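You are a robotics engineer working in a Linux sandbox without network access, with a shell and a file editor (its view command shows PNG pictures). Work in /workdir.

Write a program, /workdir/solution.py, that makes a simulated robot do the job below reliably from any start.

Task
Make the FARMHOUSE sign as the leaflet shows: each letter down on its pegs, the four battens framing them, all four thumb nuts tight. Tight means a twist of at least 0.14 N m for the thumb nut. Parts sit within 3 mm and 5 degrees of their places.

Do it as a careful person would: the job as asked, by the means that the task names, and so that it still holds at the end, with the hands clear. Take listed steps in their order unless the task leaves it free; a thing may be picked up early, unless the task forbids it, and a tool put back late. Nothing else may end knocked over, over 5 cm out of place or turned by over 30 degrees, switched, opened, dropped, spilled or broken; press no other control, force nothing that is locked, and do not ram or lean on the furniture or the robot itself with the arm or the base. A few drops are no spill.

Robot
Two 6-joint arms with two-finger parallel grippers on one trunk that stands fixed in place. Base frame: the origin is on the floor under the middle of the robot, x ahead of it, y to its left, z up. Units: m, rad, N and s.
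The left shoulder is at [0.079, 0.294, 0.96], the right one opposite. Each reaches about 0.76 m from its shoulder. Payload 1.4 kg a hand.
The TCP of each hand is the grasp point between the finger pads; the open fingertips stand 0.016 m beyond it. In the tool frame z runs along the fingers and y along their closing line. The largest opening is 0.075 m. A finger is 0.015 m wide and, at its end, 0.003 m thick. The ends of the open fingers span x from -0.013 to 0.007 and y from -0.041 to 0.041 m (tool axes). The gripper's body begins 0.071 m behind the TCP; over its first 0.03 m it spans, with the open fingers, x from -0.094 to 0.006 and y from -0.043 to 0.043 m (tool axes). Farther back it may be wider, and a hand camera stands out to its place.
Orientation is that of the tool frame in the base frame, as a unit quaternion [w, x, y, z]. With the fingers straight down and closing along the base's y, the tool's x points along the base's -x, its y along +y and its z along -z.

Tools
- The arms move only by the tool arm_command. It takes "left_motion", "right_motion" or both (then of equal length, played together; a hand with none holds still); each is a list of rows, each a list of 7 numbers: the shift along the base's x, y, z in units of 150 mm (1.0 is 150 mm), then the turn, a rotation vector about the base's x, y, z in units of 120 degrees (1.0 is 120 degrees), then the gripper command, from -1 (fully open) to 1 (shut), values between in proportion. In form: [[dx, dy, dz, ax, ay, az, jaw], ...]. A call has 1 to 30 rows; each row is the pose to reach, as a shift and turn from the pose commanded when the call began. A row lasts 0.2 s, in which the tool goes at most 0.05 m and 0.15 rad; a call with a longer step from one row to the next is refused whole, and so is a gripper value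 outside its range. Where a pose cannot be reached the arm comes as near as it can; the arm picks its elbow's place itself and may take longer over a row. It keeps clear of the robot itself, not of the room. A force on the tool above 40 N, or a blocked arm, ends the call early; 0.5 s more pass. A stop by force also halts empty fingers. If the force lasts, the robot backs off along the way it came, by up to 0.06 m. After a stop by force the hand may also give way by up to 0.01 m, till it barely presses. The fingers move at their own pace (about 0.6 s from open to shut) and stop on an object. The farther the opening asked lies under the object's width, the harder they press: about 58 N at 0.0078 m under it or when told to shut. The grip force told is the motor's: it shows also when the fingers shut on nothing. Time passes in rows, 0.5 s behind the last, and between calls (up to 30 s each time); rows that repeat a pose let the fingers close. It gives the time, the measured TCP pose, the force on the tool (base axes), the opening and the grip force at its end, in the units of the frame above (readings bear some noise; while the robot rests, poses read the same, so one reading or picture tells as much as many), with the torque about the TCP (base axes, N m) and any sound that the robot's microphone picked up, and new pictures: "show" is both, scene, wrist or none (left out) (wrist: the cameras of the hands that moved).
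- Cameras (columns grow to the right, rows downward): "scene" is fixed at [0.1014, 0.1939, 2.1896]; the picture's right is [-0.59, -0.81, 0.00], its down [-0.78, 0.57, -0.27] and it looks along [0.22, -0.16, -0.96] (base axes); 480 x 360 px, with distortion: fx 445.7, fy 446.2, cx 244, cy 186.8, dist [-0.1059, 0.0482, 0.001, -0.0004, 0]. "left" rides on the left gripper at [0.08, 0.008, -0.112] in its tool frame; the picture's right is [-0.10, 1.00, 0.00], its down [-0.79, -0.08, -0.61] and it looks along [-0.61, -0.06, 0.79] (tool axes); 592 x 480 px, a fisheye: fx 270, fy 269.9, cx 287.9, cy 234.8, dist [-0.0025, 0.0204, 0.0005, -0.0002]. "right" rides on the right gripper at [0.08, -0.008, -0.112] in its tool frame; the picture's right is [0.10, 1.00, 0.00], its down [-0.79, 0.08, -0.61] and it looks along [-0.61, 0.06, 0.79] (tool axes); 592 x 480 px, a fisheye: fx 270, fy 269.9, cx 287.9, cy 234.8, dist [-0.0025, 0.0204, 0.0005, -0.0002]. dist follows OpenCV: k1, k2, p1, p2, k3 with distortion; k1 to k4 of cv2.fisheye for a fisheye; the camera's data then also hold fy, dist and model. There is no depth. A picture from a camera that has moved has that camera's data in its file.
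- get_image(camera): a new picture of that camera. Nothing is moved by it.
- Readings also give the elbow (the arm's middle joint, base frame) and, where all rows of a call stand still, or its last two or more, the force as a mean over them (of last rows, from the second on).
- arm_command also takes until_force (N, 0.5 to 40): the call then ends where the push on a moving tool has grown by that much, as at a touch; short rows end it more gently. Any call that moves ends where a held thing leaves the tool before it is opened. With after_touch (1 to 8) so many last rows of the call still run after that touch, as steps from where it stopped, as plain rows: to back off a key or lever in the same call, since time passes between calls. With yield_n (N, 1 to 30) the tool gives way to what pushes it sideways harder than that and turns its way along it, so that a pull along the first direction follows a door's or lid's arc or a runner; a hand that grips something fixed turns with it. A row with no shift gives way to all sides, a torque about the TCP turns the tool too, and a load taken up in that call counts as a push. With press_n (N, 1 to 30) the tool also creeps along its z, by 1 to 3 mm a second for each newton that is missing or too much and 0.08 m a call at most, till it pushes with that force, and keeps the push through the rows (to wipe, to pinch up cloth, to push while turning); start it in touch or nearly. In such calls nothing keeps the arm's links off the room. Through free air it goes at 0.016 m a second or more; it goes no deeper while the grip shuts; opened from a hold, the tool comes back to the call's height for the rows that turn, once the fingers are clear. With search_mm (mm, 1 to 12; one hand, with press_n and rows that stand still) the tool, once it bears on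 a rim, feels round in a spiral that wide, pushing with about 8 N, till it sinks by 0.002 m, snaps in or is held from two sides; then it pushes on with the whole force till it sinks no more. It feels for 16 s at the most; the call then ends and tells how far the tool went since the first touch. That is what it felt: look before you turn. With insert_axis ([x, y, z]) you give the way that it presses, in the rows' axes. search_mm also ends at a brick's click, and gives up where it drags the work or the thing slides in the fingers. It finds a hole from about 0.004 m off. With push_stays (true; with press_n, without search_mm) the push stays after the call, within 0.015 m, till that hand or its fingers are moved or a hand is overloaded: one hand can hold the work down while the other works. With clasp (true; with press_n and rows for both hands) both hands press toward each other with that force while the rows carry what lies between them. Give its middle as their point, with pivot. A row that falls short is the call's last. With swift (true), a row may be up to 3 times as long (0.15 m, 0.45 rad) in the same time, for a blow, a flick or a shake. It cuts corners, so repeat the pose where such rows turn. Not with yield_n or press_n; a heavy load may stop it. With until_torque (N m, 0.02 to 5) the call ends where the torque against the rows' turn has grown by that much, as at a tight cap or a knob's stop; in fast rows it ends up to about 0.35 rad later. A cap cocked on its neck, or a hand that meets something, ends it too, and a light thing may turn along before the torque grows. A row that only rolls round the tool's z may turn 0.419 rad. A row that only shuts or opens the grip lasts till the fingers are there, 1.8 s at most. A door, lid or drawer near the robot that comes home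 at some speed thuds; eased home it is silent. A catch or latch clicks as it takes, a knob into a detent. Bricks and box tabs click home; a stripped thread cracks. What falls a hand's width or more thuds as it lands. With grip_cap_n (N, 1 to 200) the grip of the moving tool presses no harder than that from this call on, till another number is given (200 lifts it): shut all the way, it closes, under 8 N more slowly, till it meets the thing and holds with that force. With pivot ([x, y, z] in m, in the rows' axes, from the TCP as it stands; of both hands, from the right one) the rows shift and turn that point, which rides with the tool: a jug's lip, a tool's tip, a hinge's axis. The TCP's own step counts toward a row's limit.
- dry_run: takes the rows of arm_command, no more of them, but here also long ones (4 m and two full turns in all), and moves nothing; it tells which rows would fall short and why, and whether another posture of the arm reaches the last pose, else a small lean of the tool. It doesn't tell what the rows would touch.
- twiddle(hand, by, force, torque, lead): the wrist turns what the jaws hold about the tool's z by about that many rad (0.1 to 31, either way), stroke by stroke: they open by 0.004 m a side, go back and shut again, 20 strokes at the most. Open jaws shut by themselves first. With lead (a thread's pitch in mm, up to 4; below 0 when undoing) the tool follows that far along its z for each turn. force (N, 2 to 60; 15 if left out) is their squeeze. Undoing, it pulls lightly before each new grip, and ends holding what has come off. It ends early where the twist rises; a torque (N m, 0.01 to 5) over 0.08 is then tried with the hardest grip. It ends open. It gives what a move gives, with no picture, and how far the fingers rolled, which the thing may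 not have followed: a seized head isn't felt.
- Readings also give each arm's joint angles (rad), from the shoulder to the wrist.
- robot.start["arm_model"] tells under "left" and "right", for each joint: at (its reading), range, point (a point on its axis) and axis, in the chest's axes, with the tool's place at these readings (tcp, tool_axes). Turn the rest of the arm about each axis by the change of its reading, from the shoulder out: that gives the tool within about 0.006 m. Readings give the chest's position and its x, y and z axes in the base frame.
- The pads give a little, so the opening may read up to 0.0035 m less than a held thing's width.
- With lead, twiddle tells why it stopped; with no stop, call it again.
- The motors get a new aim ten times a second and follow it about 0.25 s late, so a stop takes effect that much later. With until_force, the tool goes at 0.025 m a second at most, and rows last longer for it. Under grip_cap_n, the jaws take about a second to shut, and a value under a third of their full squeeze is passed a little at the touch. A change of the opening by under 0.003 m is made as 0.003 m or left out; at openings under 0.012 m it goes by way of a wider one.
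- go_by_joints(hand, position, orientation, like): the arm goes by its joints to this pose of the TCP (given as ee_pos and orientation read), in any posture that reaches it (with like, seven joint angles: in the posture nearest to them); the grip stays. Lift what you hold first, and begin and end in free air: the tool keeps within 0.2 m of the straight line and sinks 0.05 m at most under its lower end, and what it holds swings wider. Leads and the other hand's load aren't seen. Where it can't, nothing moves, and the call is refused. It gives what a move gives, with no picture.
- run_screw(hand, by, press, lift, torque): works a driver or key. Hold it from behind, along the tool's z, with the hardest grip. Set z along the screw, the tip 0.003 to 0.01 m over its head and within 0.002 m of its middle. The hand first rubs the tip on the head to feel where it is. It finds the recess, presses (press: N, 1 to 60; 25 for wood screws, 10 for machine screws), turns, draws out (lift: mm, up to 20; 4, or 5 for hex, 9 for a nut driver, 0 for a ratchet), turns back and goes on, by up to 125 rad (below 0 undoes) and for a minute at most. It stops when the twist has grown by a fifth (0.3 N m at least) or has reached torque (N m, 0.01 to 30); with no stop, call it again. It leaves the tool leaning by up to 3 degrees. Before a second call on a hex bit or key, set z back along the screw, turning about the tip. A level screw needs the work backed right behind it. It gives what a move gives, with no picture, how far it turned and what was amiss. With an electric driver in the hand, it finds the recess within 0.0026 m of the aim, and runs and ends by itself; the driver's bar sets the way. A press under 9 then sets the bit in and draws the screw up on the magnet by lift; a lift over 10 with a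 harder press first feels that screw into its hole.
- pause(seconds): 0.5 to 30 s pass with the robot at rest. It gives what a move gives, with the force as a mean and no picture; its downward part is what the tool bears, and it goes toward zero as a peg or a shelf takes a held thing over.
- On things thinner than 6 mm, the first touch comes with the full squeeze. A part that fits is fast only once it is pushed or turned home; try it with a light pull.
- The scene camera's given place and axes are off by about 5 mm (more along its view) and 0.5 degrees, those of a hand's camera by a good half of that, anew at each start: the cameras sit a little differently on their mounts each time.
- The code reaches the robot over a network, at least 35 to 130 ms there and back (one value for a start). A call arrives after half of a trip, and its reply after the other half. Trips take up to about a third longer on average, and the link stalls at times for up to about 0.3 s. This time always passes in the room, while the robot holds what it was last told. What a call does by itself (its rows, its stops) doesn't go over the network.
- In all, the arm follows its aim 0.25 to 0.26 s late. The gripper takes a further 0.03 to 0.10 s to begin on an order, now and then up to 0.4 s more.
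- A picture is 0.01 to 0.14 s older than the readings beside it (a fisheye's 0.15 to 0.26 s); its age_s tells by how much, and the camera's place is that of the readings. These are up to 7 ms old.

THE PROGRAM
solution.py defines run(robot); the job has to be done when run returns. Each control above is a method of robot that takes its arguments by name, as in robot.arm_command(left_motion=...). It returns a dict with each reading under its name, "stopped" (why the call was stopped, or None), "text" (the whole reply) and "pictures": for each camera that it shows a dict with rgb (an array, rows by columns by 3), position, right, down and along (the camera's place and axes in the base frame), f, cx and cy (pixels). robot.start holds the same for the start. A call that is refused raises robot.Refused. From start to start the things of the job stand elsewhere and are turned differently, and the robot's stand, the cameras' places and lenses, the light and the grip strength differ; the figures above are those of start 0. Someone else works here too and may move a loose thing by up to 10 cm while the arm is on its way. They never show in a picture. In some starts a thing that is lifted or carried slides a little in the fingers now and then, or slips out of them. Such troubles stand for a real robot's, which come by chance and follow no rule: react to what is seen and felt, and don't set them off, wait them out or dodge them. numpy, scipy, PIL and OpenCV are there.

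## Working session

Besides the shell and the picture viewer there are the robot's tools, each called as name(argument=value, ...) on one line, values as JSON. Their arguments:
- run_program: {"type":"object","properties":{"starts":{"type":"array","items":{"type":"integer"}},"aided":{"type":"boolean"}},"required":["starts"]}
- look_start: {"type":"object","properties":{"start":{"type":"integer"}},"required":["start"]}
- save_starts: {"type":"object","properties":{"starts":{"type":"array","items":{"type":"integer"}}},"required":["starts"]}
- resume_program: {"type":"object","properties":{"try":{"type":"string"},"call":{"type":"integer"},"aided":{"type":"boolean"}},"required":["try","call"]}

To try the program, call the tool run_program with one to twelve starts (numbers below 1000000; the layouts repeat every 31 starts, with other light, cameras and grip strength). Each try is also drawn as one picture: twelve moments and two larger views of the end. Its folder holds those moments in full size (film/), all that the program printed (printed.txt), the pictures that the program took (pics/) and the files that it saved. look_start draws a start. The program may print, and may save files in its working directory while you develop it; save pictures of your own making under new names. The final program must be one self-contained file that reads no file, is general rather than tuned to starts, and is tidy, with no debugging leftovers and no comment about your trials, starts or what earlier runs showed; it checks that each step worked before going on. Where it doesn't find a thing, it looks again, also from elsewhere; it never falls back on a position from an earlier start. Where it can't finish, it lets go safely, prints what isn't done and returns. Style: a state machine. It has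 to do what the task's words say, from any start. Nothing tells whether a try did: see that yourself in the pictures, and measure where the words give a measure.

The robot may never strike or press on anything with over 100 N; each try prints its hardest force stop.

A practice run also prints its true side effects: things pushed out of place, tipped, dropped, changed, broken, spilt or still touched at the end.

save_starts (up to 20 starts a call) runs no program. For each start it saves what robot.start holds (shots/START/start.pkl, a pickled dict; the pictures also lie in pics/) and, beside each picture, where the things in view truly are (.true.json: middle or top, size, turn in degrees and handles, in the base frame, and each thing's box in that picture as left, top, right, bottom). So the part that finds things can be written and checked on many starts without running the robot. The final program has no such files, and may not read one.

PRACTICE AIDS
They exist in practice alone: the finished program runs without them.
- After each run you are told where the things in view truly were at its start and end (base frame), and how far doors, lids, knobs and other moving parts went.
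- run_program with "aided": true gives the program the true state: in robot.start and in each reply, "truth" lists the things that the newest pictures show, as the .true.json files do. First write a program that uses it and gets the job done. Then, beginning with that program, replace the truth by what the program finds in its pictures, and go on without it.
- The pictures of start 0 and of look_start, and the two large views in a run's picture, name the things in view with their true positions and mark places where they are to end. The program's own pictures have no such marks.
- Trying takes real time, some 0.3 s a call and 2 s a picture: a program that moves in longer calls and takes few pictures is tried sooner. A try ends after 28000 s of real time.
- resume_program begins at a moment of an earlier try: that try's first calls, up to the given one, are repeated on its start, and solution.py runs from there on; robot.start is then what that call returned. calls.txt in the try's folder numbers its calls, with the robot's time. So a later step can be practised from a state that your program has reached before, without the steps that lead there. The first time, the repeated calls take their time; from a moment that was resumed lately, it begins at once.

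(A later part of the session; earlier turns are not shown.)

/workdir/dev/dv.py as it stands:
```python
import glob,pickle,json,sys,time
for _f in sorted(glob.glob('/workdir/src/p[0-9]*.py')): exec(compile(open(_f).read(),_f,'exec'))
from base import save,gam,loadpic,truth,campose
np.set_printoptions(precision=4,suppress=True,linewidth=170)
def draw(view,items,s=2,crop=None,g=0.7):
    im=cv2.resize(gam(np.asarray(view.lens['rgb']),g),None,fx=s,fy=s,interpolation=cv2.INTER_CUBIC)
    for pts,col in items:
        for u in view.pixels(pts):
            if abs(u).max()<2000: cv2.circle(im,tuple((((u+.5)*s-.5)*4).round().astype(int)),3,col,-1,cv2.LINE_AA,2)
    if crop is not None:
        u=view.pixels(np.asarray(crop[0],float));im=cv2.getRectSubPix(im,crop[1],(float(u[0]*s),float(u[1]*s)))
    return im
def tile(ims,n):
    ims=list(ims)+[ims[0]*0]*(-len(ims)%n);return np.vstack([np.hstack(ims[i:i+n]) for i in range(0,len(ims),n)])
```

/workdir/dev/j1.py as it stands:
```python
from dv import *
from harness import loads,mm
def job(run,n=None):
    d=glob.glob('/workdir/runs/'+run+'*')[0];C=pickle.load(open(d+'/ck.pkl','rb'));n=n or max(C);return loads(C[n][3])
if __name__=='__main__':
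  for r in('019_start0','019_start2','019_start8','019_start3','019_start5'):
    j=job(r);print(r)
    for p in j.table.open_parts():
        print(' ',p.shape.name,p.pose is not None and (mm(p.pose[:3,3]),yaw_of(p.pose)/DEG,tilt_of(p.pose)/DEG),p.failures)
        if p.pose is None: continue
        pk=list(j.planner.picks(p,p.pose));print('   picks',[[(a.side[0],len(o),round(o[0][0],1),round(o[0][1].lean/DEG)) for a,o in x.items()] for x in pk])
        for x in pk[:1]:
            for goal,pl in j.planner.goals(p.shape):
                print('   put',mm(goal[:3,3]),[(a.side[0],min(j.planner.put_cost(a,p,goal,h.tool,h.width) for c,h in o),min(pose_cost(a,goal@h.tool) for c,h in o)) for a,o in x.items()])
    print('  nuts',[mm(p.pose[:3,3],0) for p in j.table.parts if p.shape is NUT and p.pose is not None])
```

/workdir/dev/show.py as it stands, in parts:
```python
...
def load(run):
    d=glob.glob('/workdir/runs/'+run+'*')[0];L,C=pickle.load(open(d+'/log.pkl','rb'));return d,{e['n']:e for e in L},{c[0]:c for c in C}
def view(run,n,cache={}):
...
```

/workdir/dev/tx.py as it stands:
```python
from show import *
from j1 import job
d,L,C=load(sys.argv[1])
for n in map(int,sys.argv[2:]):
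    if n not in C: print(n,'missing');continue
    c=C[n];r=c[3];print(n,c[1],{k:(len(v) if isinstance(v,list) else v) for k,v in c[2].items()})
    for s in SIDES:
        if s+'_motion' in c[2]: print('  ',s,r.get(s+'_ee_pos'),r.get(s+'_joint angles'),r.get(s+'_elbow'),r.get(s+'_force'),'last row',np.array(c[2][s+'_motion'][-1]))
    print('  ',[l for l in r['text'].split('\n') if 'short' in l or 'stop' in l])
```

```bash
cd /workdir/dev; python3 tx.py 028_start13 95 96 97 98 99 100 162 163 164 165 166 167 168 | cut -c1-330; tail -12 ../runs/028_start13/trace.txt; grep -n '^!!' ../runs/028_start5/trace.txt ../runs/028_start2/trace.txt
```

```text
95 arm_command {'left_motion': 22}
   left [0.4115, 0.1103, 0.7854] [0.529, 0.733, 0.0, 1.6, 0.845, 1.395, -1.414] [0.2302, 0.201, 1.156] [5.0, -2.6, -1.1] last row [ 0.0406 -0.0654  0.1455 -0.1323  0.018  -1.2297  1.    ]
   []
96 arm_command {'left_motion': 5}
   left [0.4117, 0.1105, 0.7853] [0.531, 0.73, 0.0, 1.607, 0.908, 1.401, -1.812] [0.2291, 0.2009, 1.1569] [5.8, -2.3, -1.0] last row [ 0.0215  0.0396  0.0022  0.0068 -0.0065 -0.1759  1.    ]
   []
97 arm_command {'left_motion': 5}
   left [0.412, 0.1103, 0.7873] [0.529, 0.73, 0.0, 1.599, 0.923, 1.401, -1.82] [0.2291, 0.2009, 1.1569] [-0.4, 0.6, -6.1] last row [ 0.0671 -0.0397  0.1104 -0.0083 -0.014  -0.      1.    ]
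   []
98 arm_command {'left_motion': 3}
   left [0.4125, 0.1096, 0.7856] [0.531, 0.726, 0.0, 1.611, 0.901, 1.401, -1.815] [0.2291, 0.2009, 1.1569] [6.6, -3.6, -4.8] last row [ 0.0033 -0.007  -0.0617 -0.0047 -0.0102  0.0189  1.    ]
   []
99 arm_command {'left_motion': 25, 'swift': True, 'grip_cap_n': 15}
   left [0.4122, 0.1105, 0.785] [0.529, 0.73, 0.0, 1.609, 0.904, 1.401, -1.815] [0.2291, 0.2009, 1.1569] [0.0, 0.4, -0.2] last row [-0.0551  0.0482 -0.0315  0.0131  0.0195 -0.0186  1.    ]
   ["left hand out of reach, approached as far as the arm can: row 1 (row 1: the arm can't take that pose from this posture; short by 0.0 m and 0.052 rad)"]
100 arm_command {'left_motion': 2}
   left [0.4153, 0.1083, 0.7957] [0.531, 0.73, 0.0, 1.559, 0.963, 1.401, -1.815] [0.2291, 0.2009, 1.1569] [-2.6, 2.8, 0.5] last row [ 0.0133 -0.0082  0.0189 -0.0026 -0.0039  0.0001  1.    ]
   []
162 arm_command {'left_motion': 5}
   left [0.5283, 0.1063, 0.7872] [0.365, 1.271, 0.0, 0.567, 1.271, 1.7, 0.941] [0.314, 0.2031, 1.0379] [9.5, -2.5, -2.3] last row [ 0.1643 -0.0745  0.3025 -0.019  -0.0655 -0.0033  1.    ]
   []
163 arm_command {'left_motion': 5}
   left [0.528, 0.1067, 0.7879] [0.365, 1.271, 0.0, 0.562, 1.276, 1.7, 0.941] [0.314, 0.2031, 1.0379] [10.2, -3.6, -4.3] last row [-0.0592  0.023   0.0907  0.0064  0.0166  0.      1.    ]
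   []
164 arm_command {'left_motion': 3}
   left [0.529, 0.1059, 0.7876] [0.365, 1.276, 0.0, 0.553, 1.278, 1.7, 0.941] [0.3149, 0.2029, 1.0369] [6.0, -1.2, -2.5] last row [ 0.0318 -0.0123 -0.0953 -0.0033 -0.0086  0.      1.    ]
   []
165 arm_command {'left_motion': 7, 'swift': True, 'grip_cap_n': 15}
   left [0.5289, 0.1069, 0.7871] [0.363, 1.279, 0.0, 0.55, 1.281, 1.698, 0.941] [0.3151, 0.2028, 1.036] [1.4, -0.6, 0.5] last row [-0.0006 -0.0018  0.0026 -0.0029 -0.0074  0.0117  1.    ]
   ["left hand out of reach, approached as far as the arm can: row 1 (row 1: the arm can't take that pose from this posture; short by 0.0 m and 0.052 rad)"]
166 arm_command {'left_motion': 2}
   left [0.5292, 0.1073, 0.7908] [0.363, 1.377, 0.0, 0.34, 1.412, 1.7, 0.939] [0.321, 0.2011, 1.011] [-0.2, -0.7, -1.4] last row [ 0.0149 -0.006   0.0309 -0.0023 -0.0054  0.      1.    ]
   ["left hand out of reach, approached as far as the arm can: row 1 (row 1: the arm can't take that pose from this posture; short by 0.008 m and 0.0 rad)"]
167 arm_command {'left_motion': 2}
   left [0.5426, 0.1021, 0.8126] [0.363, 1.344, 0.0, 0.318, 1.396, 1.7, 0.939] [0.319, 0.2021, 1.0202] [-5.5, 2.3, 0.6] last row [ 0.0146 -0.0059  0.0322 -0.0024 -0.0056  0.      1.    ]
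   []
168 arm_command {'left_motion': 3, 'grip_cap_n': 200}
   left [0.5429, 0.1021, 0.8145] [0.363, 1.351, 0.0, 0.293, 1.408, 1.7, 0.939] [0.3201, 0.202, 1.0178] [-3.8, 1.6, 1.4] last row [0.     0.     0.     0.     0.     0.     0.7333]
   []
let_go 168 t269 rt633 
choose 168 t269 rt633 
finish 168 t269 rt633 
!! Trouble the way is out of reach 168
PRINT finish: the way is out of reach
recover 168 t269 rt633 
let_go 168 t269 rt633 
choose 168 t269 rt633 
finish 168 t269 rt633 
!! Trouble the way is out of reach 168
PRINT finish: the way is out of reach
end 168 board [ 0.4736 -0.1944  0.7469 -1.5946]
../runs/028_start5/trace.txt:150:!! Trouble the move ended early: out of reach 163
../runs/028_start2/trace.txt:52:!! Trouble the move ended early: out of reach 76
../runs/028_start2/trace.txt:67:!! Lost the thumb nut does not show where it should be 89
../runs/028_start2/trace.txt:251:!! Trouble the thumb nut lies otherwise than planned 280
../runs/028_start2/trace.txt:267:!! Trouble the thumb nut sits otherwise in the fingers than planned 295
../runs/028_start2/trace.txt:295:!! Trouble the thumb nut lies otherwise than planned 325
../runs/028_start2/trace.txt:429:!! Trouble the thumb nut does not go onto its pins 432
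../runs/028_start2/trace.txt:614:!! Trouble the thumb nut does not go onto its pins 593
```

```bash
cd /workdir/dev; python3 tx.py 028_start5 161 162 163 | cut -c1-330;  python3 tx.py 028_start2 75 76 | cut -c1-330; cat > sh1.py <<'EOF'
import glob,pickle,re,sys
import numpy as np
for d in sorted(glob.glob('/workdir/runs/02[5-9]_*')):
    try: LOG,calls=pickle.load(open(d+'/log.pkl','rb'))
    except Exception as e: continue
    for c in calls:
        if c[1]=='arm_command' and 'short' in c[3]['text']:
            s='left' if 'left_motion' in c[2] else 'right'
            m=[l for l in c[3]['text'].split('\n') if 'short' in l][0]
            print(d[-11:],c[0],s[0],len(c[2][s+'_motion']),c[2].get('swift',''),np.round(c[3][s+'_joint angles'],2)[[0,1,3,4,5,6]],np.round(c[2][s+'_motion'][0],3),m[m.find(': row'):][:130])
EOF
python3 sh1.py | cut -c1-300 | head -40
```

```text
161 arm_command {'right_motion': 5}
   right [0.4585, -0.2686, 0.7875] [0.028, 0.707, 0.0, 1.639, 0.888, 1.702, 1.874] [0.2511, -0.2941, 1.1609] [0.4, -0.4, -5.7] last row [ 0.0831  0.0028  0.1124  0.0006 -0.0175  0.      1.    ]
   []
162 arm_command {'right_motion': 4}
   right [0.4595, -0.2685, 0.7868] [0.03, 0.705, 0.0, 1.646, 0.873, 1.702, 1.868] [0.2511, -0.2941, 1.1609] [7.4, -0.6, -2.9] last row [-0.0036  0.0023 -0.0606  0.0008 -0.0091  0.0135  1.    ]
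   []
163 arm_command {'right_motion': 25, 'swift': True, 'grip_cap_n': 15}
   right [0.4586, -0.269, 0.786] [0.028, 0.707, 0.0, 1.646, 0.876, 1.703, 1.869] [0.2509, -0.295, 1.161] [-1.5, -0.6, 0.2] last row [-0.0701 -0.0525 -0.0258 -0.0027  0.0225  0.0113  1.    ]
   ["right hand out of reach, approached as far as the arm can: row 1 (row 1: the arm can't take that pose from this posture; short by 0.0 m and 0.052 rad)"]
75 arm_command {'right_motion': 4}
   right [0.458, -0.2715, 0.7948] [0.082, 0.681, 0.0, 1.653, 0.672, 1.473, -0.482] [0.246, -0.2848, 1.1651] [4.4, -0.1, -3.6] last row [ 0.0395  0.0148  0.1836  0.0031 -0.016  -0.0171  1.    ]
   []
76 get_image {'camera': 'right'}
   []
027_start31 848 l 27 True [ 0.24  0.78  1.5   0.94  1.4  -1.92] [0.    0.    0.    0.    0.    0.    0.013] : row 1 (row 1: the arm can't take that pose from this posture; short by 0.0 m and 0.052 rad)
027_start38 92 r 5  [0.96 0.61 1.91 0.43 1.64 0.33] [-0.046  0.013 -0.051 -0.003  0.002  0.009 -0.973] : row 3 (row 3: the arm would meet the robot's body; short by 0.007 m and 0.035 rad)
027_start38 164 l 4  [ 0.96  0.6   1.88  0.6   1.05 -1.55] [ 0.033  0.013 -0.05  -0.002  0.002  0.008 -0.973] : row 2 (row 2: the arm would meet the robot's body; short by 0.003 m and 0.0 rad)
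027_start38 407 l 6  [ 1.09  0.83  1.44  0.84  1.14 -1.83] [-0.01  -0.003 -0.033  0.013 -0.015  0.003 -0.973] : row 1 (row 1: the arm would meet the robot's body; short by 0.004 m and 0.035 rad)
027_start38 1391 r 5  [ 0.62  0.16  2.73 -0.27  2.35  0.6 ] [-0.023  0.003 -0.036  0.     0.001 -0.007  0.013] : row 1 (row 1: the arm would meet the robot's body; short by 0.004 m and 0.017 rad)
027_start38 1402 r 5  [0.69 0.31 2.48 0.21 2.47 0.9 ] [-0.03   0.026 -0.068  0.007  0.023  0.019  0.013] : row 1 (row 1: the arm would meet the robot's body; short by 0.004 m and 0.017 rad)
027_start41 642 l 27 True [ 0.39  0.74  1.59  1.    1.4  -1.96] [0.    0.    0.    0.    0.    0.    0.013] : row 1 (row 1: the arm can't take that pose from this posture; short by 0.0 m and 0.07 rad)
027_start41 1011 r 22  [1.22 0.65 1.61 0.52 2.37 1.72] [0.    0.    0.    0.    0.    0.    0.013] : row 18 (row 18: the arm would meet the robot's body; short by 0.012 m and 0.035 rad)
027_start41 1014 r 22  [1.23 0.65 1.65 0.36 2.34 1.36] [ 0.005  0.082  0.02   0.023 -0.     0.01   0.013] : row 6 (row 6: the arm would meet the robot's body; short by 0.003 m and 0.087 rad)
027_start41 1017 r 21  [1.24 0.64 1.66 0.29 2.33 1.22] [-0.028  0.046  0.037  0.019  0.006  0.002  0.013] : row 5 (row 5: the arm would meet the robot's body; short by 0.003 m and 0.087 rad)
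027_start49 1280 l 21  [ 0.32  1.3   0.53  1.5   1.85 -1.02] [ 0.082 -0.028  0.186 -0.003 -0.01  -0.     0.013] : row 2 (row 2: joint 4 at its end (1 is at the shoulder); short by 0.021 m and 0.017 rad)
028_start13 99 l 25 True [ 0.53  0.73  1.61  0.9   1.4  -1.82] [0.    0.    0.    0.    0.    0.    0.013] : row 1 (row 1: the arm can't take that pose from this posture; short by 0.0 m and 0.052 rad)
028_start13 165 l 7 True [0.36 1.28 0.55 1.28 1.7  0.94] [0.    0.    0.    0.    0.    0.    0.013] : row 1 (row 1: the arm can't take that pose from this posture; short by 0.0 m and 0.052 rad)
028_start13 166 l 2  [0.36 1.38 0.34 1.41 1.7  0.94] [ 0.015 -0.006  0.031 -0.002 -0.005  0.     1.   ] : row 1 (row 1: the arm can't take that pose from this posture; short by 0.008 m and 0.0 rad)
/028_start2 76 r 6  [-0.16  0.22  2.64  0.18  1.43 -0.89] [-0.028  0.02  -0.021  0.011  0.003 -0.017  0.013] : row 3 (row 3: the arm would meet the robot's body; short by 0.003 m and 0.0 rad)
/028_start5 163 r 25 True [0.03 0.71 1.65 0.88 1.7  1.87] [0.    0.    0.    0.    0.    0.    0.013] : row 1 (row 1: the arm can't take that pose from this posture; short by 0.0 m and 0.052 rad)
```

```bash
cd /workdir; sed -n '/^run_down/,$p' runs/028_start14/trace.txt | awk '/^run_down/{c++} c>=3' | grep -v '^choose\|^vet\|^carry\|^release\|^check\|move\|^PRINT\|^recover\|^let_go' | head -90 | cut -c1-130
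```

```text
run_down 362 t572 rt1182 
inspect 365 t582 rt1205 
approach 369 t582 rt1210 thumb nut stop cost0.5 at(470,151,13) yaw0 tilt0 right w21 o37 p36 l-0 to(-140,-120,-1) tilt0
  see 373 r 0.69/11 (-0.2,0.9,0.1) o36.9
    fit thumb nut none
!! Lost the thumb nut does not show where it should be 373
seek 374 t594 rt1220 
  see 376 r 0.00/0 (-0.0,0.0,-0.0) o36.9
  see 378 r 0.00/0 (0.0,0.0,-0.0) o36.9
  see 381 r 0.00/0 (0.0,-0.0,-0.0) o36.9
survey 381 t609 rt1236 
  see 383 r 0.92/539 (-0.6,1.9,-1.9) o36.9
  see 385 r 0.92/804 (-0.2,0.8,-0.1) o36.9
  see 387 r 0.87/309 (-1.3,0.2,-0.3) o36.9
  see 390 r 0.98/59 (0.5,-0.9,0.1) o36.9
  see 392 r 0.88/7 (0.0,0.3,0.1) o36.9
  see 394 r 0.97/693 (-0.1,-1.7,-0.4) o36.9
  see 397 l 0.96/448 (1.0,0.9,-1.7) o37.0
  see 399 l 0.95/687 (-0.3,0.2,0.5) o37.0
  see 401 l 0.90/250 (0.8,-1.1,0.9) o37.0
  see 404 l 1.00/9 (-0.1,-0.0,-0.0) o37.0
inspect 404 t661 rt1301 
  see 407 l 0.59/720 (0.5,-1.4,-0.1) o37.0
    ways a68 (-465,148,-9) c0.66 -0.17 -0.32@220 -0.18@340 -0.18@220 0.00
  see 411 l 0.00/0 (0.0,0.0,0.0) o37.0
    ways a68 (-465,148,-9) c0.76 -0.20 -0.33@300 -0.24@60 -0.29@300 0.00
approach 415 t675 rt1329 thumb nut stop cost12.0 at(-464,146,-9) yaw180 tilt180 left w21 o37 p36 l-0 to(-372,-55,2) tilt122
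  see 418 l 0.00/0 (0.0,0.0,0.0) o37.0
    fit thumb nut 0.86/69 (-2.8,2.5,-0.5) tilt179.4
  see 420 l 0.00/0 (0.0,0.0,0.0) o37.0
    fit thumb nut 0.98/55 (2.7,-1.7,0.7) tilt179.3
grip 422 t689 rt1341 
  see 426 l 0.00/0 (0.0,0.0,0.0) o20.7
    fit thumb nut 0.92/24 (0.7,-0.4,0.0) tilt179.3
lay_down 428 t701 rt1361 
  see 429 l 1.00/18 (0.1,-0.7,0.0) o20.7
    fit thumb nut 0.62/16 (-0.8,-0.9,8.7) tilt122.3
  see 431 l 1.00/16 (-0.0,-1.2,-0.1) o20.7
    fit thumb nut 0.00/0 (-0.1,-1.4,4.4) tilt122.0
inspect 435 t708 rt1390 
  see 438 l 0.61/571 (-0.2,-1.9,-0.4) o36.7
    ways a69 (-372,-55,2) c0.75 -0.21 -0.31@40 -0.21@80 -0.24@200 0.00
approach 442 t715 rt1408 thumb nut stop cost12.0 at(-381,-67,-1) yaw180 tilt180 left w21 o37 p36 l0 to(-372,-55,2) tilt122
  see 446 l 0.86/44 (0.0,1.2,-0.4) o36.7
    fit thumb nut 0.79/63 (-1.0,1.8,-0.5) tilt179.5
  see 448 l 0.69/33 (-1.7,1.1,-2.8) o36.7
    fit thumb nut 0.60/35 (6.2,-0.8,-0.6) tilt179.5
grip 451 t735 rt1445 
  see 455 l 0.89/77 (0.1,1.5,-1.0) o20.3
    fit thumb nut 0.00/0 (0.0,0.0,0.0) tilt178.6
lay_down 457 t746 rt1485 
  see 458 l 1.00/17 (-0.7,-0.5,-0.3) o20.3
    fit thumb nut 0.00/0 (1.6,0.7,8.7) tilt122.1
  see 460 l 1.00/16 (-0.7,-0.4,-0.3) o20.3
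    fit thumb nut 0.00/0 (1.0,-0.5,4.5) tilt122.2
inspect 464 t754 rt1511 
  see 467 l 0.56/539 (0.6,0.5,0.1) o37.4
    ways a69 (-372,-55,2) c0.74 -0.17 -0.33@120 -0.19@300 -0.22@180 0.00
approach 471 t761 rt1528 thumb nut stop cost12.1 at(-380,-65,-1) yaw-180 tilt180 left w21 o37 p-22 l-0 to(-372,-55,2) tilt122
  see 474 l 1.00/15 (-0.0,0.0,0.0) o37.4
    fit thumb nut 0.81/68 (2.7,1.3,0.7) tilt179.5
  see 476 l 1.00/14 (-0.0,-0.3,-0.0) o37.4
    fit thumb nut 0.73/61 (1.1,0.5,0.6) tilt179.2
grip 477 t775 rt1544 
  see 481 l 1.00/21 (-0.3,-0.4,-0.2) o20.4
    fit thumb nut 0.00/0 (0.0,0.0,0.0) tilt177.9
lay_down 482 t784 rt1573 
  see 483 l 0.87/274 (2.5,0.4,-0.7) o20.4
    fit thumb nut 0.67/36 (2.9,0.4,7.9) tilt121.7
  see 485 l 0.92/274 (0.9,-0.0,-1.5) o20.4
    fit thumb nut 0.00/0 (-1.3,-1.1,5.4) tilt122.0
inspect 489 t792 rt1596 
  see 492 l 0.59/557 (0.2,0.4,-1.0) o37.4
    ways a68 (-372,-55,2) c0.71 -0.28 -0.02@200 -0.12@180 0.00@20 -0.28
  see 496 l 0.85/88 (0.8,0.5,0.4) o37.4
    ways a69 (-372,-55,2) c0.72 -0.22 -0.14@320 -0.13@320 0.00@40 -0.20
approach 500 t807 rt1638 thumb nut stop cost10.4 at(-374,-54,2) yaw-154 tilt122 left w21 o37 p10 l-0 to(-372,-55,2) tilt100
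  see 504 l 0.97/63 (-0.7,-0.6,-0.4) o37.4
    fit thumb nut 0.56/47 (1.5,-0.1,0.6) tilt122.2
  see 506 l 1.00/22 (-0.5,-0.3,-0.1) o37.4
    fit thumb nut none
!! Lost the thumb nut does not show where it should be 506
seek 507 t828 rt1658 
  see 509 l 0.97/858 (-0.4,-1.2,0.3) o37.4
inspect 509 t832 rt1665 
  see 512 l 0.61/571 (0.2,-0.5,-0.2) o37.4
    ways a68 (-372,-55,-1) c0.75 -0.27 0.00@220 -0.09@260 -0.06@20 -0.22
  see 516 l 0.88/91 (-0.0,0.2,0.5) o37.4
    ways a68 (-372,-55,-1) c0.70 -0.15 -0.07@40 -0.08@0 0.00@20 -0.15
  see 519 l 0.90/393 (-1.0,0.5,0.1) o37.4
```

```bash
cd /workdir; grep -v '^choose\|^vet\|^carry\|^release\|^check\|move\|^PRINT\|^recover\|^let_go\|^align\|^retry' runs/028_start2/trace.txt | awk '/^inspect/{c=1} c' | awk '/^engage/{e++} /^approach/{e=0} e<2' | grep -v '^  see' | head -120 | cut -c1-130; sed -n '/^def find_nuts/,$p;/^def fit_nut/,/^def find_nuts/p' src/p4_find.py | head -120
```

```text
inspect 50 t109 rt195 
    ways a58 (258,-157,-1) c0.66 0.00 -0.04@180 -0.04@180 -0.13@180 -0.12
    ways a23 (258,-157,-1) c0.60 -0.13 0.00@260 -0.04@260 -0.07@100 -0.20
    ways a67 (258,-157,-1) c0.77 0.00 -0.31@140 -0.42@300 -0.35@320 -0.25
approach 69 t137 rt242 thumb nut  cost1.6 at(261,-160,-1) yaw-0 tilt0 right w21 o37 p10 l-0
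    fit thumb nut 0.70/42 (-2.5,1.1,0.9) tilt0.3
    fit thumb nut 0.69/38 (0.8,1.0,-0.3) tilt0.6
grip 75 t147 rt259 
approach 84 t152 rt273 thumb nut  cost1.6 at(259,-158,-1) yaw-0 tilt0 right w21 o37 p10 l0
    fit thumb nut 0.78/47 (0.5,-0.2,0.8) tilt0.1
    fit thumb nut none
!! Lost the thumb nut does not show where it should be 89
seek 90 t161 rt287 
inspect 92 t165 rt296 
    ways a68 (-376,204,-9) c0.76 -0.21 -0.27@40 -0.24@340 -0.26@220 0.00
approach 100 t174 rt313 thumb nut stop cost11.5 at(-379,202,-9) yaw180 tilt180 left w21 o37 p47 l0 to(-372,110,2) tilt100
    fit thumb nut 1.00/58 (-0.4,0.7,-1.6) tilt179.8
    fit thumb nut 1.00/58 (2.6,0.8,-1.4) tilt179.8
grip 106 t184 rt327 
    fit thumb nut 0.70/21 (1.4,1.2,0.0) tilt179.3
lay_down 112 t198 rt356 
    fit thumb nut 0.61/19 (-0.6,-2.8,8.1) tilt99.6
    fit thumb nut 0.68/21 (-2.3,1.6,7.7) tilt100.2
inspect 119 t206 rt385 
    ways a68 (-372,110,1) c0.78 -0.38 -0.25@160 0.00@220 -0.26@280 -0.39
approach 127 t216 rt408 thumb nut stop cost1.7 at(-374,103,1) yaw123 tilt90 left w21 o37 p47 l0 to(-372,110,0) tilt14
    fit thumb nut 1.00/60 (2.0,-1.7,1.0) tilt90.0
    fit thumb nut 0.97/58 (-0.7,0.2,-0.1) tilt90.1
grip 133 t228 rt424 
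    fit thumb nut 0.94/33 (0.0,-0.0,-0.1) tilt89.6
lay_down 139 t241 rt460 
    fit thumb nut 0.00/0 (0.8,-2.1,4.9) tilt14.0
    fit thumb nut 0.00/0 (0.2,-0.5,5.9) tilt13.8
inspect 146 t250 rt484 
    ways a68 (-372,110,-1) c0.75 -0.19 -0.34@200 -0.21@320 -0.25@200 0.00
approach 154 t259 rt502 thumb nut stop cost11.5 at(-378,110,-1) yaw180 tilt180 left w21 o37 p47 l0 to(-372,110,2) tilt100
    fit thumb nut 1.00/57 (2.9,0.1,0.0) tilt179.9
    fit thumb nut 1.00/57 (0.1,0.4,-0.4) tilt179.8
grip 160 t271 rt514 
    fit thumb nut 0.00/0 (0.0,0.0,0.0) tilt178.8
lay_down 166 t284 rt546 
    fit thumb nut 0.00/0 (-0.5,-0.7,6.5) tilt100.1
    fit thumb nut 0.00/0 (-1.0,2.3,4.4) tilt100.4
inspect 173 t292 rt570 
    ways a69 (-372,110,1) c0.82 -0.28 -0.16@200 0.00@180 -0.28@180 -0.37
approach 181 t302 rt588 thumb nut stop cost1.9 at(-377,102,1) yaw91 tilt90 left w21 o37 p47 l0 to(-372,110,0) tilt14
    fit thumb nut 1.00/60 (2.2,0.7,-0.1) tilt90.1
    fit thumb nut 0.83/50 (0.3,-0.0,-0.2) tilt90.1
grip 187 t314 rt600 
    fit thumb nut 0.94/34 (-0.0,-0.1,-0.4) tilt89.5
lay_down 193 t328 rt636 
    fit thumb nut 0.00/0 (-0.6,-1.5,3.7) tilt14.2
    fit thumb nut 0.00/0 (-0.9,0.9,6.1) tilt14.0
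inspect 200 t336 rt667 
    ways a67 (-372,110,-1) c0.73 -0.12 -0.26@200 -0.24@300 -0.23@200 0.00
    ways a68 (-372,110,-1) c0.81 -0.35 -0.43@260 -0.36@20 -0.28@260 0.00
approach 211 t353 rt695 thumb nut stop cost11.5 at(-376,105,-1) yaw-180 tilt180 left w21 o37 p47 l0 to(-372,110,2) tilt100
    fit thumb nut 1.00/58 (0.5,1.5,-0.5) tilt179.9
    fit thumb nut 0.84/47 (0.7,-2.1,0.8) tilt179.9
grip 217 t365 rt707 
    fit thumb nut 0.89/25 (-1.0,3.1,-0.0) tilt179.0
lay_down 223 t376 rt739 
    fit thumb nut 0.00/0 (0.7,-1.3,6.8) tilt99.9
    fit thumb nut 0.00/0 (-0.2,-1.8,5.3) tilt100.0
inspect 230 t384 rt762 
    ways a69 (-372,110,1) c0.82 -0.34 -0.20@200 0.00@160 -0.28@160 -0.33
    ways a69 (-372,110,1) c0.66 -0.78 -0.49@280 0.00@0 -0.45@180 -0.77
    ways a68 (-372,110,1) c0.82 -0.56 -0.16@240 0.00@20 -0.24@60 -0.54
approach 244 t408 rt797 thumb nut stop cost8.0 at(-379,110,1) yaw96 tilt90 left w21 o37 p10 l0 to(-372,110,1) tilt54
    fit thumb nut 0.70/56 (3.2,1.4,-0.2) tilt90.4
    fit thumb nut 0.65/52 (-0.6,0.1,0.2) tilt90.7
grip 251 t425 rt813 
    fit thumb nut 0.67/32 (-0.0,0.1,-1.1) tilt90.1
lay_down 256 t435 rt843 
    fit thumb nut 0.74/37 (-1.7,-0.7,7.8) tilt54.1
    fit thumb nut 0.00/0 (-0.6,0.0,6.9) tilt54.0
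inspect 263 t443 rt866 
    ways a68 (-372,110,1) c0.70 -0.23 -0.00@40 -0.04@140 0.00@100 -0.16
    ways a68 (-372,110,1) c0.61 -0.37 0.00@40 -0.28@280 -0.18@220 -0.24
    ways a69 (-372,110,1) c0.75 -0.31 0.00@20 -0.09@320 -0.13@80 -0.30
approach 276 t461 rt902 thumb nut stop cost0.5 at(-371,107,1) yaw18 tilt54 left w21 o37 p-6 l-0 to(-372,110,-1) tilt0
    fit thumb nut 0.93/51 (-1.7,-1.8,-0.0) tilt53.7
!! Trouble the thumb nut lies otherwise than planned 280
approach 285 t480 rt926 thumb nut stop cost0.7 at(-374,107,1) yaw33 tilt54 left w21 o37 p10 l-0 to(-372,110,0) tilt14
    fit thumb nut 0.61/40 (0.1,-0.1,-0.6) tilt53.8
    fit thumb nut 0.83/49 (0.0,0.0,-0.4) tilt54.3
grip 291 t495 rt936 
    fit thumb nut 0.82/23 (-1.5,-1.0,2.6) tilt54.9
!! Trouble the thumb nut sits otherwise in the fingers than planned 295
put_back 295 t500 rt957 
seek 301 t511 rt985 
inspect 303 t515 rt991 
    ways a67 (350,245,-9) c0.81 0.00 -0.29@100 -0.23@220 -0.16@280 -0.16
inspect 307 t525 rt1001 
    ways a67 (-374,106,-1) c0.68 -0.22 0.00@40 -0.04@140 -0.01@100 -0.19
    ways a68 (-374,106,-1) c0.60 -0.24 0.00@40 -0.21@280 -0.14@220 -0.18
    ways a68 (-374,106,-1) c0.76 -0.30 0.00@0 -0.09@320 -0.16@80 -0.29
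approach 321 t551 rt1042 thumb nut stop cost0.5 at(-374,106,1) yaw17 tilt54 left w21 o37 p-6 l-0 to(-372,110,-1) tilt0
    fit thumb nut 0.91/50 (0.2,-1.2,-0.0) tilt53.8
!! Trouble the thumb nut lies otherwise than planned 325
approach 330 t570 rt1058 thumb nut stop cost1.5 at(351,249,-9) yaw0 tilt0 right w21 o37 p47 l-0 to(372,110,-1) tilt0
    fit thumb nut 1.00/55 (-0.2,-1.2,-0.9) tilt0.1
    fit thumb nut 0.98/55 (-0.2,1.1,-1.0) tilt0.3
grip 338 t586 rt1076 
    fit thumb nut 0.78/29 (0.2,-1.4,0.0) tilt0.2
lay_down 343 t595 rt1092 
    fit thumb nut 0.76/28 (0.4,-2.7,8.2) tilt0.3
    fit thumb nut 0.68/25 (0.1,-1.1,7.7) tilt0.2
inspect 350 t603 rt1116 
    ways a68 (372,110,-1) c0.72 0.00 -0.20@340 -0.08@180 -0.05@180 -0.16
    ways a67 (372,110,-1) c0.80 0.00 -0.20@100 -0.27@200 -0.21@280 -0.16
approach 361 t619 rt1138 thumb nut  cost0.4 at(369,109,-1) yaw-0 tilt0 right w21 o37 p10 l-0
    fit thumb nut 1.00/60 (-1.9,5.2,0.4) tilt0.3
    fit thumb nut 1.00/59 (0.5,0.3,0.2) tilt0.4
grip 368 t632 rt1149 
    fit thumb nut 1.00/19 (-0.6,0.3,-0.0) tilt0.6
    fit thumb nut 0.95/18 (0.7,-0.1,19.3) tilt0.5
    fit thumb nut 0.68/13 (0.9,0.8,12.1) tilt0.3
engage 377 t646 rt1186 
    fit thumb nut 0.79/15 (0.2,-2.3,7.6) tilt1.3
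def fit_nut(view, pose, solids=(), reaches=(8, 5, 3, 2, 2)):
    """Fits a nut that lies about as at a pose."""
    rolls = 0.15 if 20 * DEG < tilt_of(pose) < 160 * DEG else 0.01
    level = frame(at=pose[:3, 3])
    turned = inverse(level) @ pose
    fit = view.fit(lambda eye: moved(NUT.edges(eye @ turned[:3, :3]), turned), level,
                   [7 * MM, 7 * MM, 1.8 * MM, 0.02, 0.02, rolls], reaches, solids)
    fit.pose = fit.pose @ turned
    return fit


def fit_nut_nearby(view, pose, solids=()):
    """Fits a nut at a pose or at the darkest round spot near it; its top may shine, so also above that spot."""
    centre = pose[:3, 3]
    ahead = unit(view.eye - centre)
    right = unit(np.cross(UP, ahead) + 1e-9)
    steps, above = np.arange(-34, 35) * MM, np.cross(ahead, right)
    points = centre + steps[:, None] * right + steps[:, None, None] * above
    radii = np.hypot(*np.mgrid[-15:16, -15:16])
    around, within = np.abs(radii - 14) < 1.5, radii < 9.5
    score = cv2.matchTemplate(np.log(np.maximum(sample(view.level, view.pixels(points)), 15)),
                              np.float32(around / around.sum() - within / within.sum()), cv2.TM_CCORR)
    column, row = cv2.minMaxLoc(score)[3]
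    spots = points[row + 15, column + 15] + np.outer([0, 3 * MM, 6 * MM], above)
    spots += (spots - view.eye) * (centre[2] - spots[:, 2:]) / (spots - view.eye)[:, 2:]
    return max((fit_nut(view, frame(pose[:3, :3], at), solids, (6, 4, 3, 2, 2)) for at in (centre, *spots)),
               key=lambda fit: fit.closeness)


def fit_nut_all_ways(view, centre, solids=()):
    """Fits a nut near a point in each of the ways in which it can lie."""
    centre = fit_nut_nearby(view, frame(at=centre), solids).pose[:3, 3]
    return [fit_nut(view, frame(turn(UP * yaw) @ turn([0, tilt, 0]), centre), solids, (5, 3, 2, 2))
            for tilt in NUT.TILTS for yaw in ([0] if tilt in (0, np.pi) else np.arange(0, 360, 20) * DEG)]


def nut_likeness(view, fit):
    """How well a fit explains a nut: its outline is close, and each of its faces is evenly shaded."""
    rings = [view.pixels(apply(fit.pose, ring * MM)) for ring in NUT.rings]
    corner = np.vstack(rings).min(0) - 3
    columns, rows = (np.vstack(rings).max(0) + 3 - corner).astype(int)
    grid = np.dstack(np.meshgrid(np.arange(columns), np.arange(rows)))
    shade = np.log(np.maximum(sample(view.rgb, grid + corner).mean(2), 0) + 15)
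    faces = [rings[:1], rings[1:2]] + [rings[index:index + 2] for index in range(1, 5)] + [rings[5:]]
    labels = np.zeros((rows, columns), np.uint8)
    for label, face in list(enumerate(faces, 1))[::1 if apply(inverse(fit.pose), view.eye)[2] > 0 else -1]:
        cv2.fillConvexPoly(labels, cv2.convexHull(np.int32((np.vstack(face) - corner) * 16)), label, shift=4)
    inner = cv2.erode(labels, np.ones((7, 7))) > 0
    terms = (labels[inner][:, None] == np.arange(1, 8))[:, :, None] * np.c_[grid[inner], np.ones(inner.sum())][:, None]
    terms = terms.reshape(-1, 21)
    rest = shade[inner] - terms @ np.linalg.lstsq(terms, shade[inner], rcond=None)[0]
    return fit.closeness - 0.3 * np.log(np.sqrt(np.sum(rest ** 2) / (inner.sum() + 1)) + 0.01)


def find_nuts(view, mat, around, reach):
def find_nuts(view, mat, around, reach):
    """Yields fits for round black things of a nut's size."""
    rgb, seen, xs, ys = level_grid(view, mat + 6 * MM, around, reach)
    r, g, b = cv2.split(rgb + 5)
    ground = ((b < 0.95 * g) & (r < 1.3 * g) & (g > 60) & seen).astype(np.float32)
    ground_near = cv2.blur(ground, (25, 25))
    level = cv2.blur(g * ground, (25, 25)) / (ground_near + 1e-3)
    dark = (np.maximum(r, g) < np.where((r > 0.93 * g) & (b > 0.86 * g), 0.8, 0.55) * level) & seen & (ground_near > 0.3)
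    dark = cv2.morphologyEx(dark.astype(np.uint8), cv2.MORPH_OPEN, cv2.getStructuringElement(cv2.MORPH_ELLIPSE, (7, 7)))
    _, _, stats, centres = cv2.connectedComponentsWithStats(dark)
    for (*_, area), (column, row) in zip(stats[1:], centres[1:]):
        if 50 < area < 330:
            pose = resting(NUT, shift(xs[0] + column * CELL, ys[0] + row * CELL, mat + 6 * MM), view.eye)
            fit = fit_nut(view, pose)
            if 0.35 < fit.share < 0.8:
                fit = max(fit_nut_all_ways(view, pose[:3, 3]), key=lambda fit: fit.share)
            if fit.share > 0.6 and fit.count > 20:
                yield fit


def fit_board(view, doubt, reaches, solids=(), landmarks=()):
    """Fits the tool's pose to the board and to (shape, pose) landmarks on it.

    The doubt is the covariance of that pose in the tool's axes.
    """
    def edges(eye):
        return np.vstack([board_edges(eye), post_edges(PEGS, PEG_RADIUS, 4 * MM, 11 * MM, BRASS, eye),
                          post_edges(STUDS, STUD_RADIUS, 3 * MM, 26 * MM, ANY, eye)])

    rows = [view.visible_edges(edges, np.eye(4), solids)]
    for shape, pose in landmarks:
        others = [solid for solid in solids if solid[1] is not pose]
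        rows.append(moved(view.visible_edges(shape.edges, pose, others)[::2], pose))
    fit = view.align(moved(np.vstack(rows), inverse(view.tool)), inverse(view.mount), np.linalg.inv(doubt), reaches)
    fit.pose = view.tool @ inverse(view.mount @ fit.pose)
    return fit


def find_board(view, height):
    """The board's pose from its dark shape on the mat and its print, or None; the view is in the base frame."""
    cell = 4 * MM
    along, across = np.arange(-0.6, 0.6, cell), np.arange(-0.3, 0.3, cell)
    middle = np.array([view.eye[0] + 0.15, 0])
    width, length = round(BOARD_WIDTH * MM / cell), round(BOARD_LENGTH * MM / cell)
    rgb, seen = view.from_above(middle[0] + across, middle[1] + along, height)
    r, g, _ = cv2.split(np.maximum(rgb, 1))
    dark = (ramp(g / np.percentile(g[seen], 70), 0.75, 0.5) * ramp(r / g, 1.9, 1.6) - 0.5) * seen
    maps = np.dstack([dark, ramp(r / g, 1.1, 1.0) * ramp(g, 40, 70) * seen]).astype(np.float32)
    yaws, scores = np.arange(-12, 13, 2) * DEG, []
    for yaw in yaws:
        spin = cv2.getRotationMatrix2D((len(across) / 2, len(along) / 2), yaw / DEG, 1)
        turned = cv2.warpAffine(maps, spin, dark.shape[::-1])
        inner = cv2.boxFilter(turned, -1, (width, length), normalize=False)
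        ring = cv2.boxFilter(turned, -1, (width + 8, length + 16), normalize=False) - inner
        scores.append(inner[..., 0] - inner[..., 1] + ring[..., 1] - ring[..., 0])
    scores = np.array(scores)
    loose = np.array([0.03, 0.03, 0.01, 0.04, 0.04, 0.1])
    for row, column in peaks(scores.max(0), 3, width // 2, 1):
        yaw = yaws[scores[:, row, column].argmax()]
        guess = flat(*(middle + turn(UP * yaw)[:2, :2] @ [across[column], along[row]]), height, yaw - np.pi / 2)
        for slide in (0, 12, -12, 24, -24, 36, -36, 48, -48, 60, -60):
            fit = view.fit(board_rim, guess @ shift(slide * MM), loose, (8, 8, 8, 5, 3))
            fit = view.fit(board_edges, fit.pose, loose, (8, 6, 4, 2, 2))
            if fit.share > 0.8 and fit.count > 300:
                return fit.pose
```

```bash
cd /workdir/dev; grep -n '^  see\|^approach\|^lay_down\|^inspect\|^grip' ../runs/028_start2/trace.txt | sed -n '/inspect 92/,/approach 154/p' | cut -c1-60 | awk '{printf "%s %s %s| ", $1,$2,$3}'; python3 show.py 028_start2 "at=(0,0,0.01)" "size=(420,420)" s=4 cols=5 104 110 113 115 122 131 137 140 142 149
```

```text
76:inspect 92 t165| 77: see 96| 82:approach 100 t174| 83: see 103| 85: see 105| 87:grip 106 t184| 89: see 110| 91:lay_down 112 t198| 92: see 113| 95: see 115| 102:inspect 119 t206| 103: see 123| 108:approach 127 t216| 109: see 130| 111: see 132| 113:grip 133 t228| 115: see 137| 117:lay_down 139 t241| 118: see 140| 121: see 142| 128:inspect 146 t250| 129: see 150| 134:approach 154 t259| Traceback (most recent call last):
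  File "/workdir/dev/show.py", line 22, in <module>
    else: ims.append(overlay(run,int(a),s,size,at,dots,g))
                     ~~~~~~~^^^^^^^^^^^^^^^^^^^^^^^^^^^^^
  File "/workdir/dev/show.py", line 12, in overlay
    v,e=view(run,n);it=[]
        ~~~~^^^^^^^
  File "/workdir/dev/show.py", line 9, in view
    d,L,F=cache[run];e=L[n];c=loadpic(F[n]);v=View(c,e['tool'],e['mount'],e['opening'],np.ones(3) if e['gains'] is None else e['gains']);return v,e
                       ~^^^
KeyError: 104
```

```bash
cd /workdir/dev; python3 show.py 028_start2 "at=(0,0,0.01)" "size=(380,380)" s=4 cols=5 105 110 113 115 123 132 137 140 142 150
```

```text
Traceback (most recent call last):
  File "/workdir/dev/show.py", line 22, in <module>
    else: ims.append(overlay(run,int(a),s,size,at,dots,g))
                     ~~~~~~~^^^^^^^^^^^^^^^^^^^^^^^^^^^^^
  File "/workdir/dev/show.py", line 12, in overlay
    v,e=view(run,n);it=[]
        ~~~~^^^^^^^
  File "/workdir/dev/show.py", line 9, in view
    d,L,F=cache[run];e=L[n];c=loadpic(F[n]);v=View(c,e['tool'],e['mount'],e['opening'],np.ones(3) if e['gains'] is None else e['gains']);return v,e
                       ~^^^
KeyError: 105
```

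View /workdir/v/o.png

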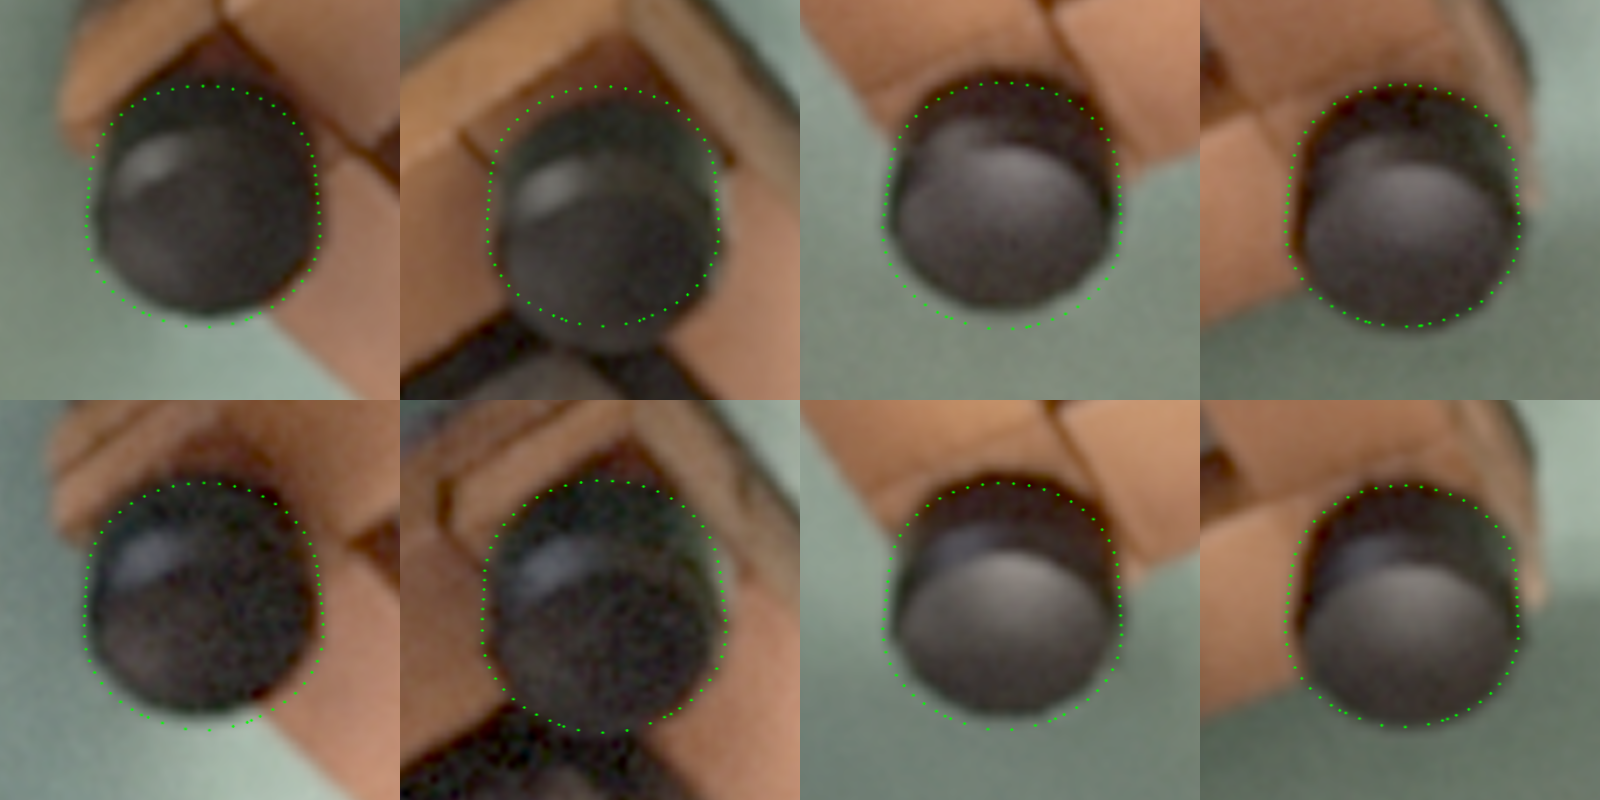

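```bash
cd /workdir/dev; sed -i "s#d=glob.glob('/workdir/runs/'+run+'\*')\[0\]#d=sorted(glob.glob('/workdir/runs/'+run+'*'))[0]#" show.py j1.py; python3 show.py 028_start2 "at=(0,0,0.01)" "size=(380,380)" s=4 cols=5 105 110 113 115 123 132 137 140 142 150 && python3 tx.py 028_start2 75 76 | cut -c1-250
```

```text
75 arm_command {'right_motion': 5}
   right [0.2598, -0.3427, 0.7571] [-0.154, 0.215, 0.0, 2.623, 0.201, 1.436, -0.895] [0.1351, -0.312, 1.2179] [-0.6, 0.0, 3.2] last row [ 0.0103 -0.0063 -0.1255 -0.0027 -0.0041  0.015   0.0133]
   []
76 arm_command {'right_motion': 6}
   right [0.2556, -0.3416, 0.7537] [-0.155, 0.222, 0.0, 2.639, 0.185, 1.433, -0.89] [0.1369, -0.3119, 1.2181] [0.4, -1.2, 4.9] last row [-0.0521  0.0274 -0.0328  0.0134  0.0087 -0.0172  0.0133]
   ["right hand out of reach, approached as far as the arm can: row 3 (row 3: the arm would meet the robot's body; short by 0.003 m and 0.0 rad)"]
```

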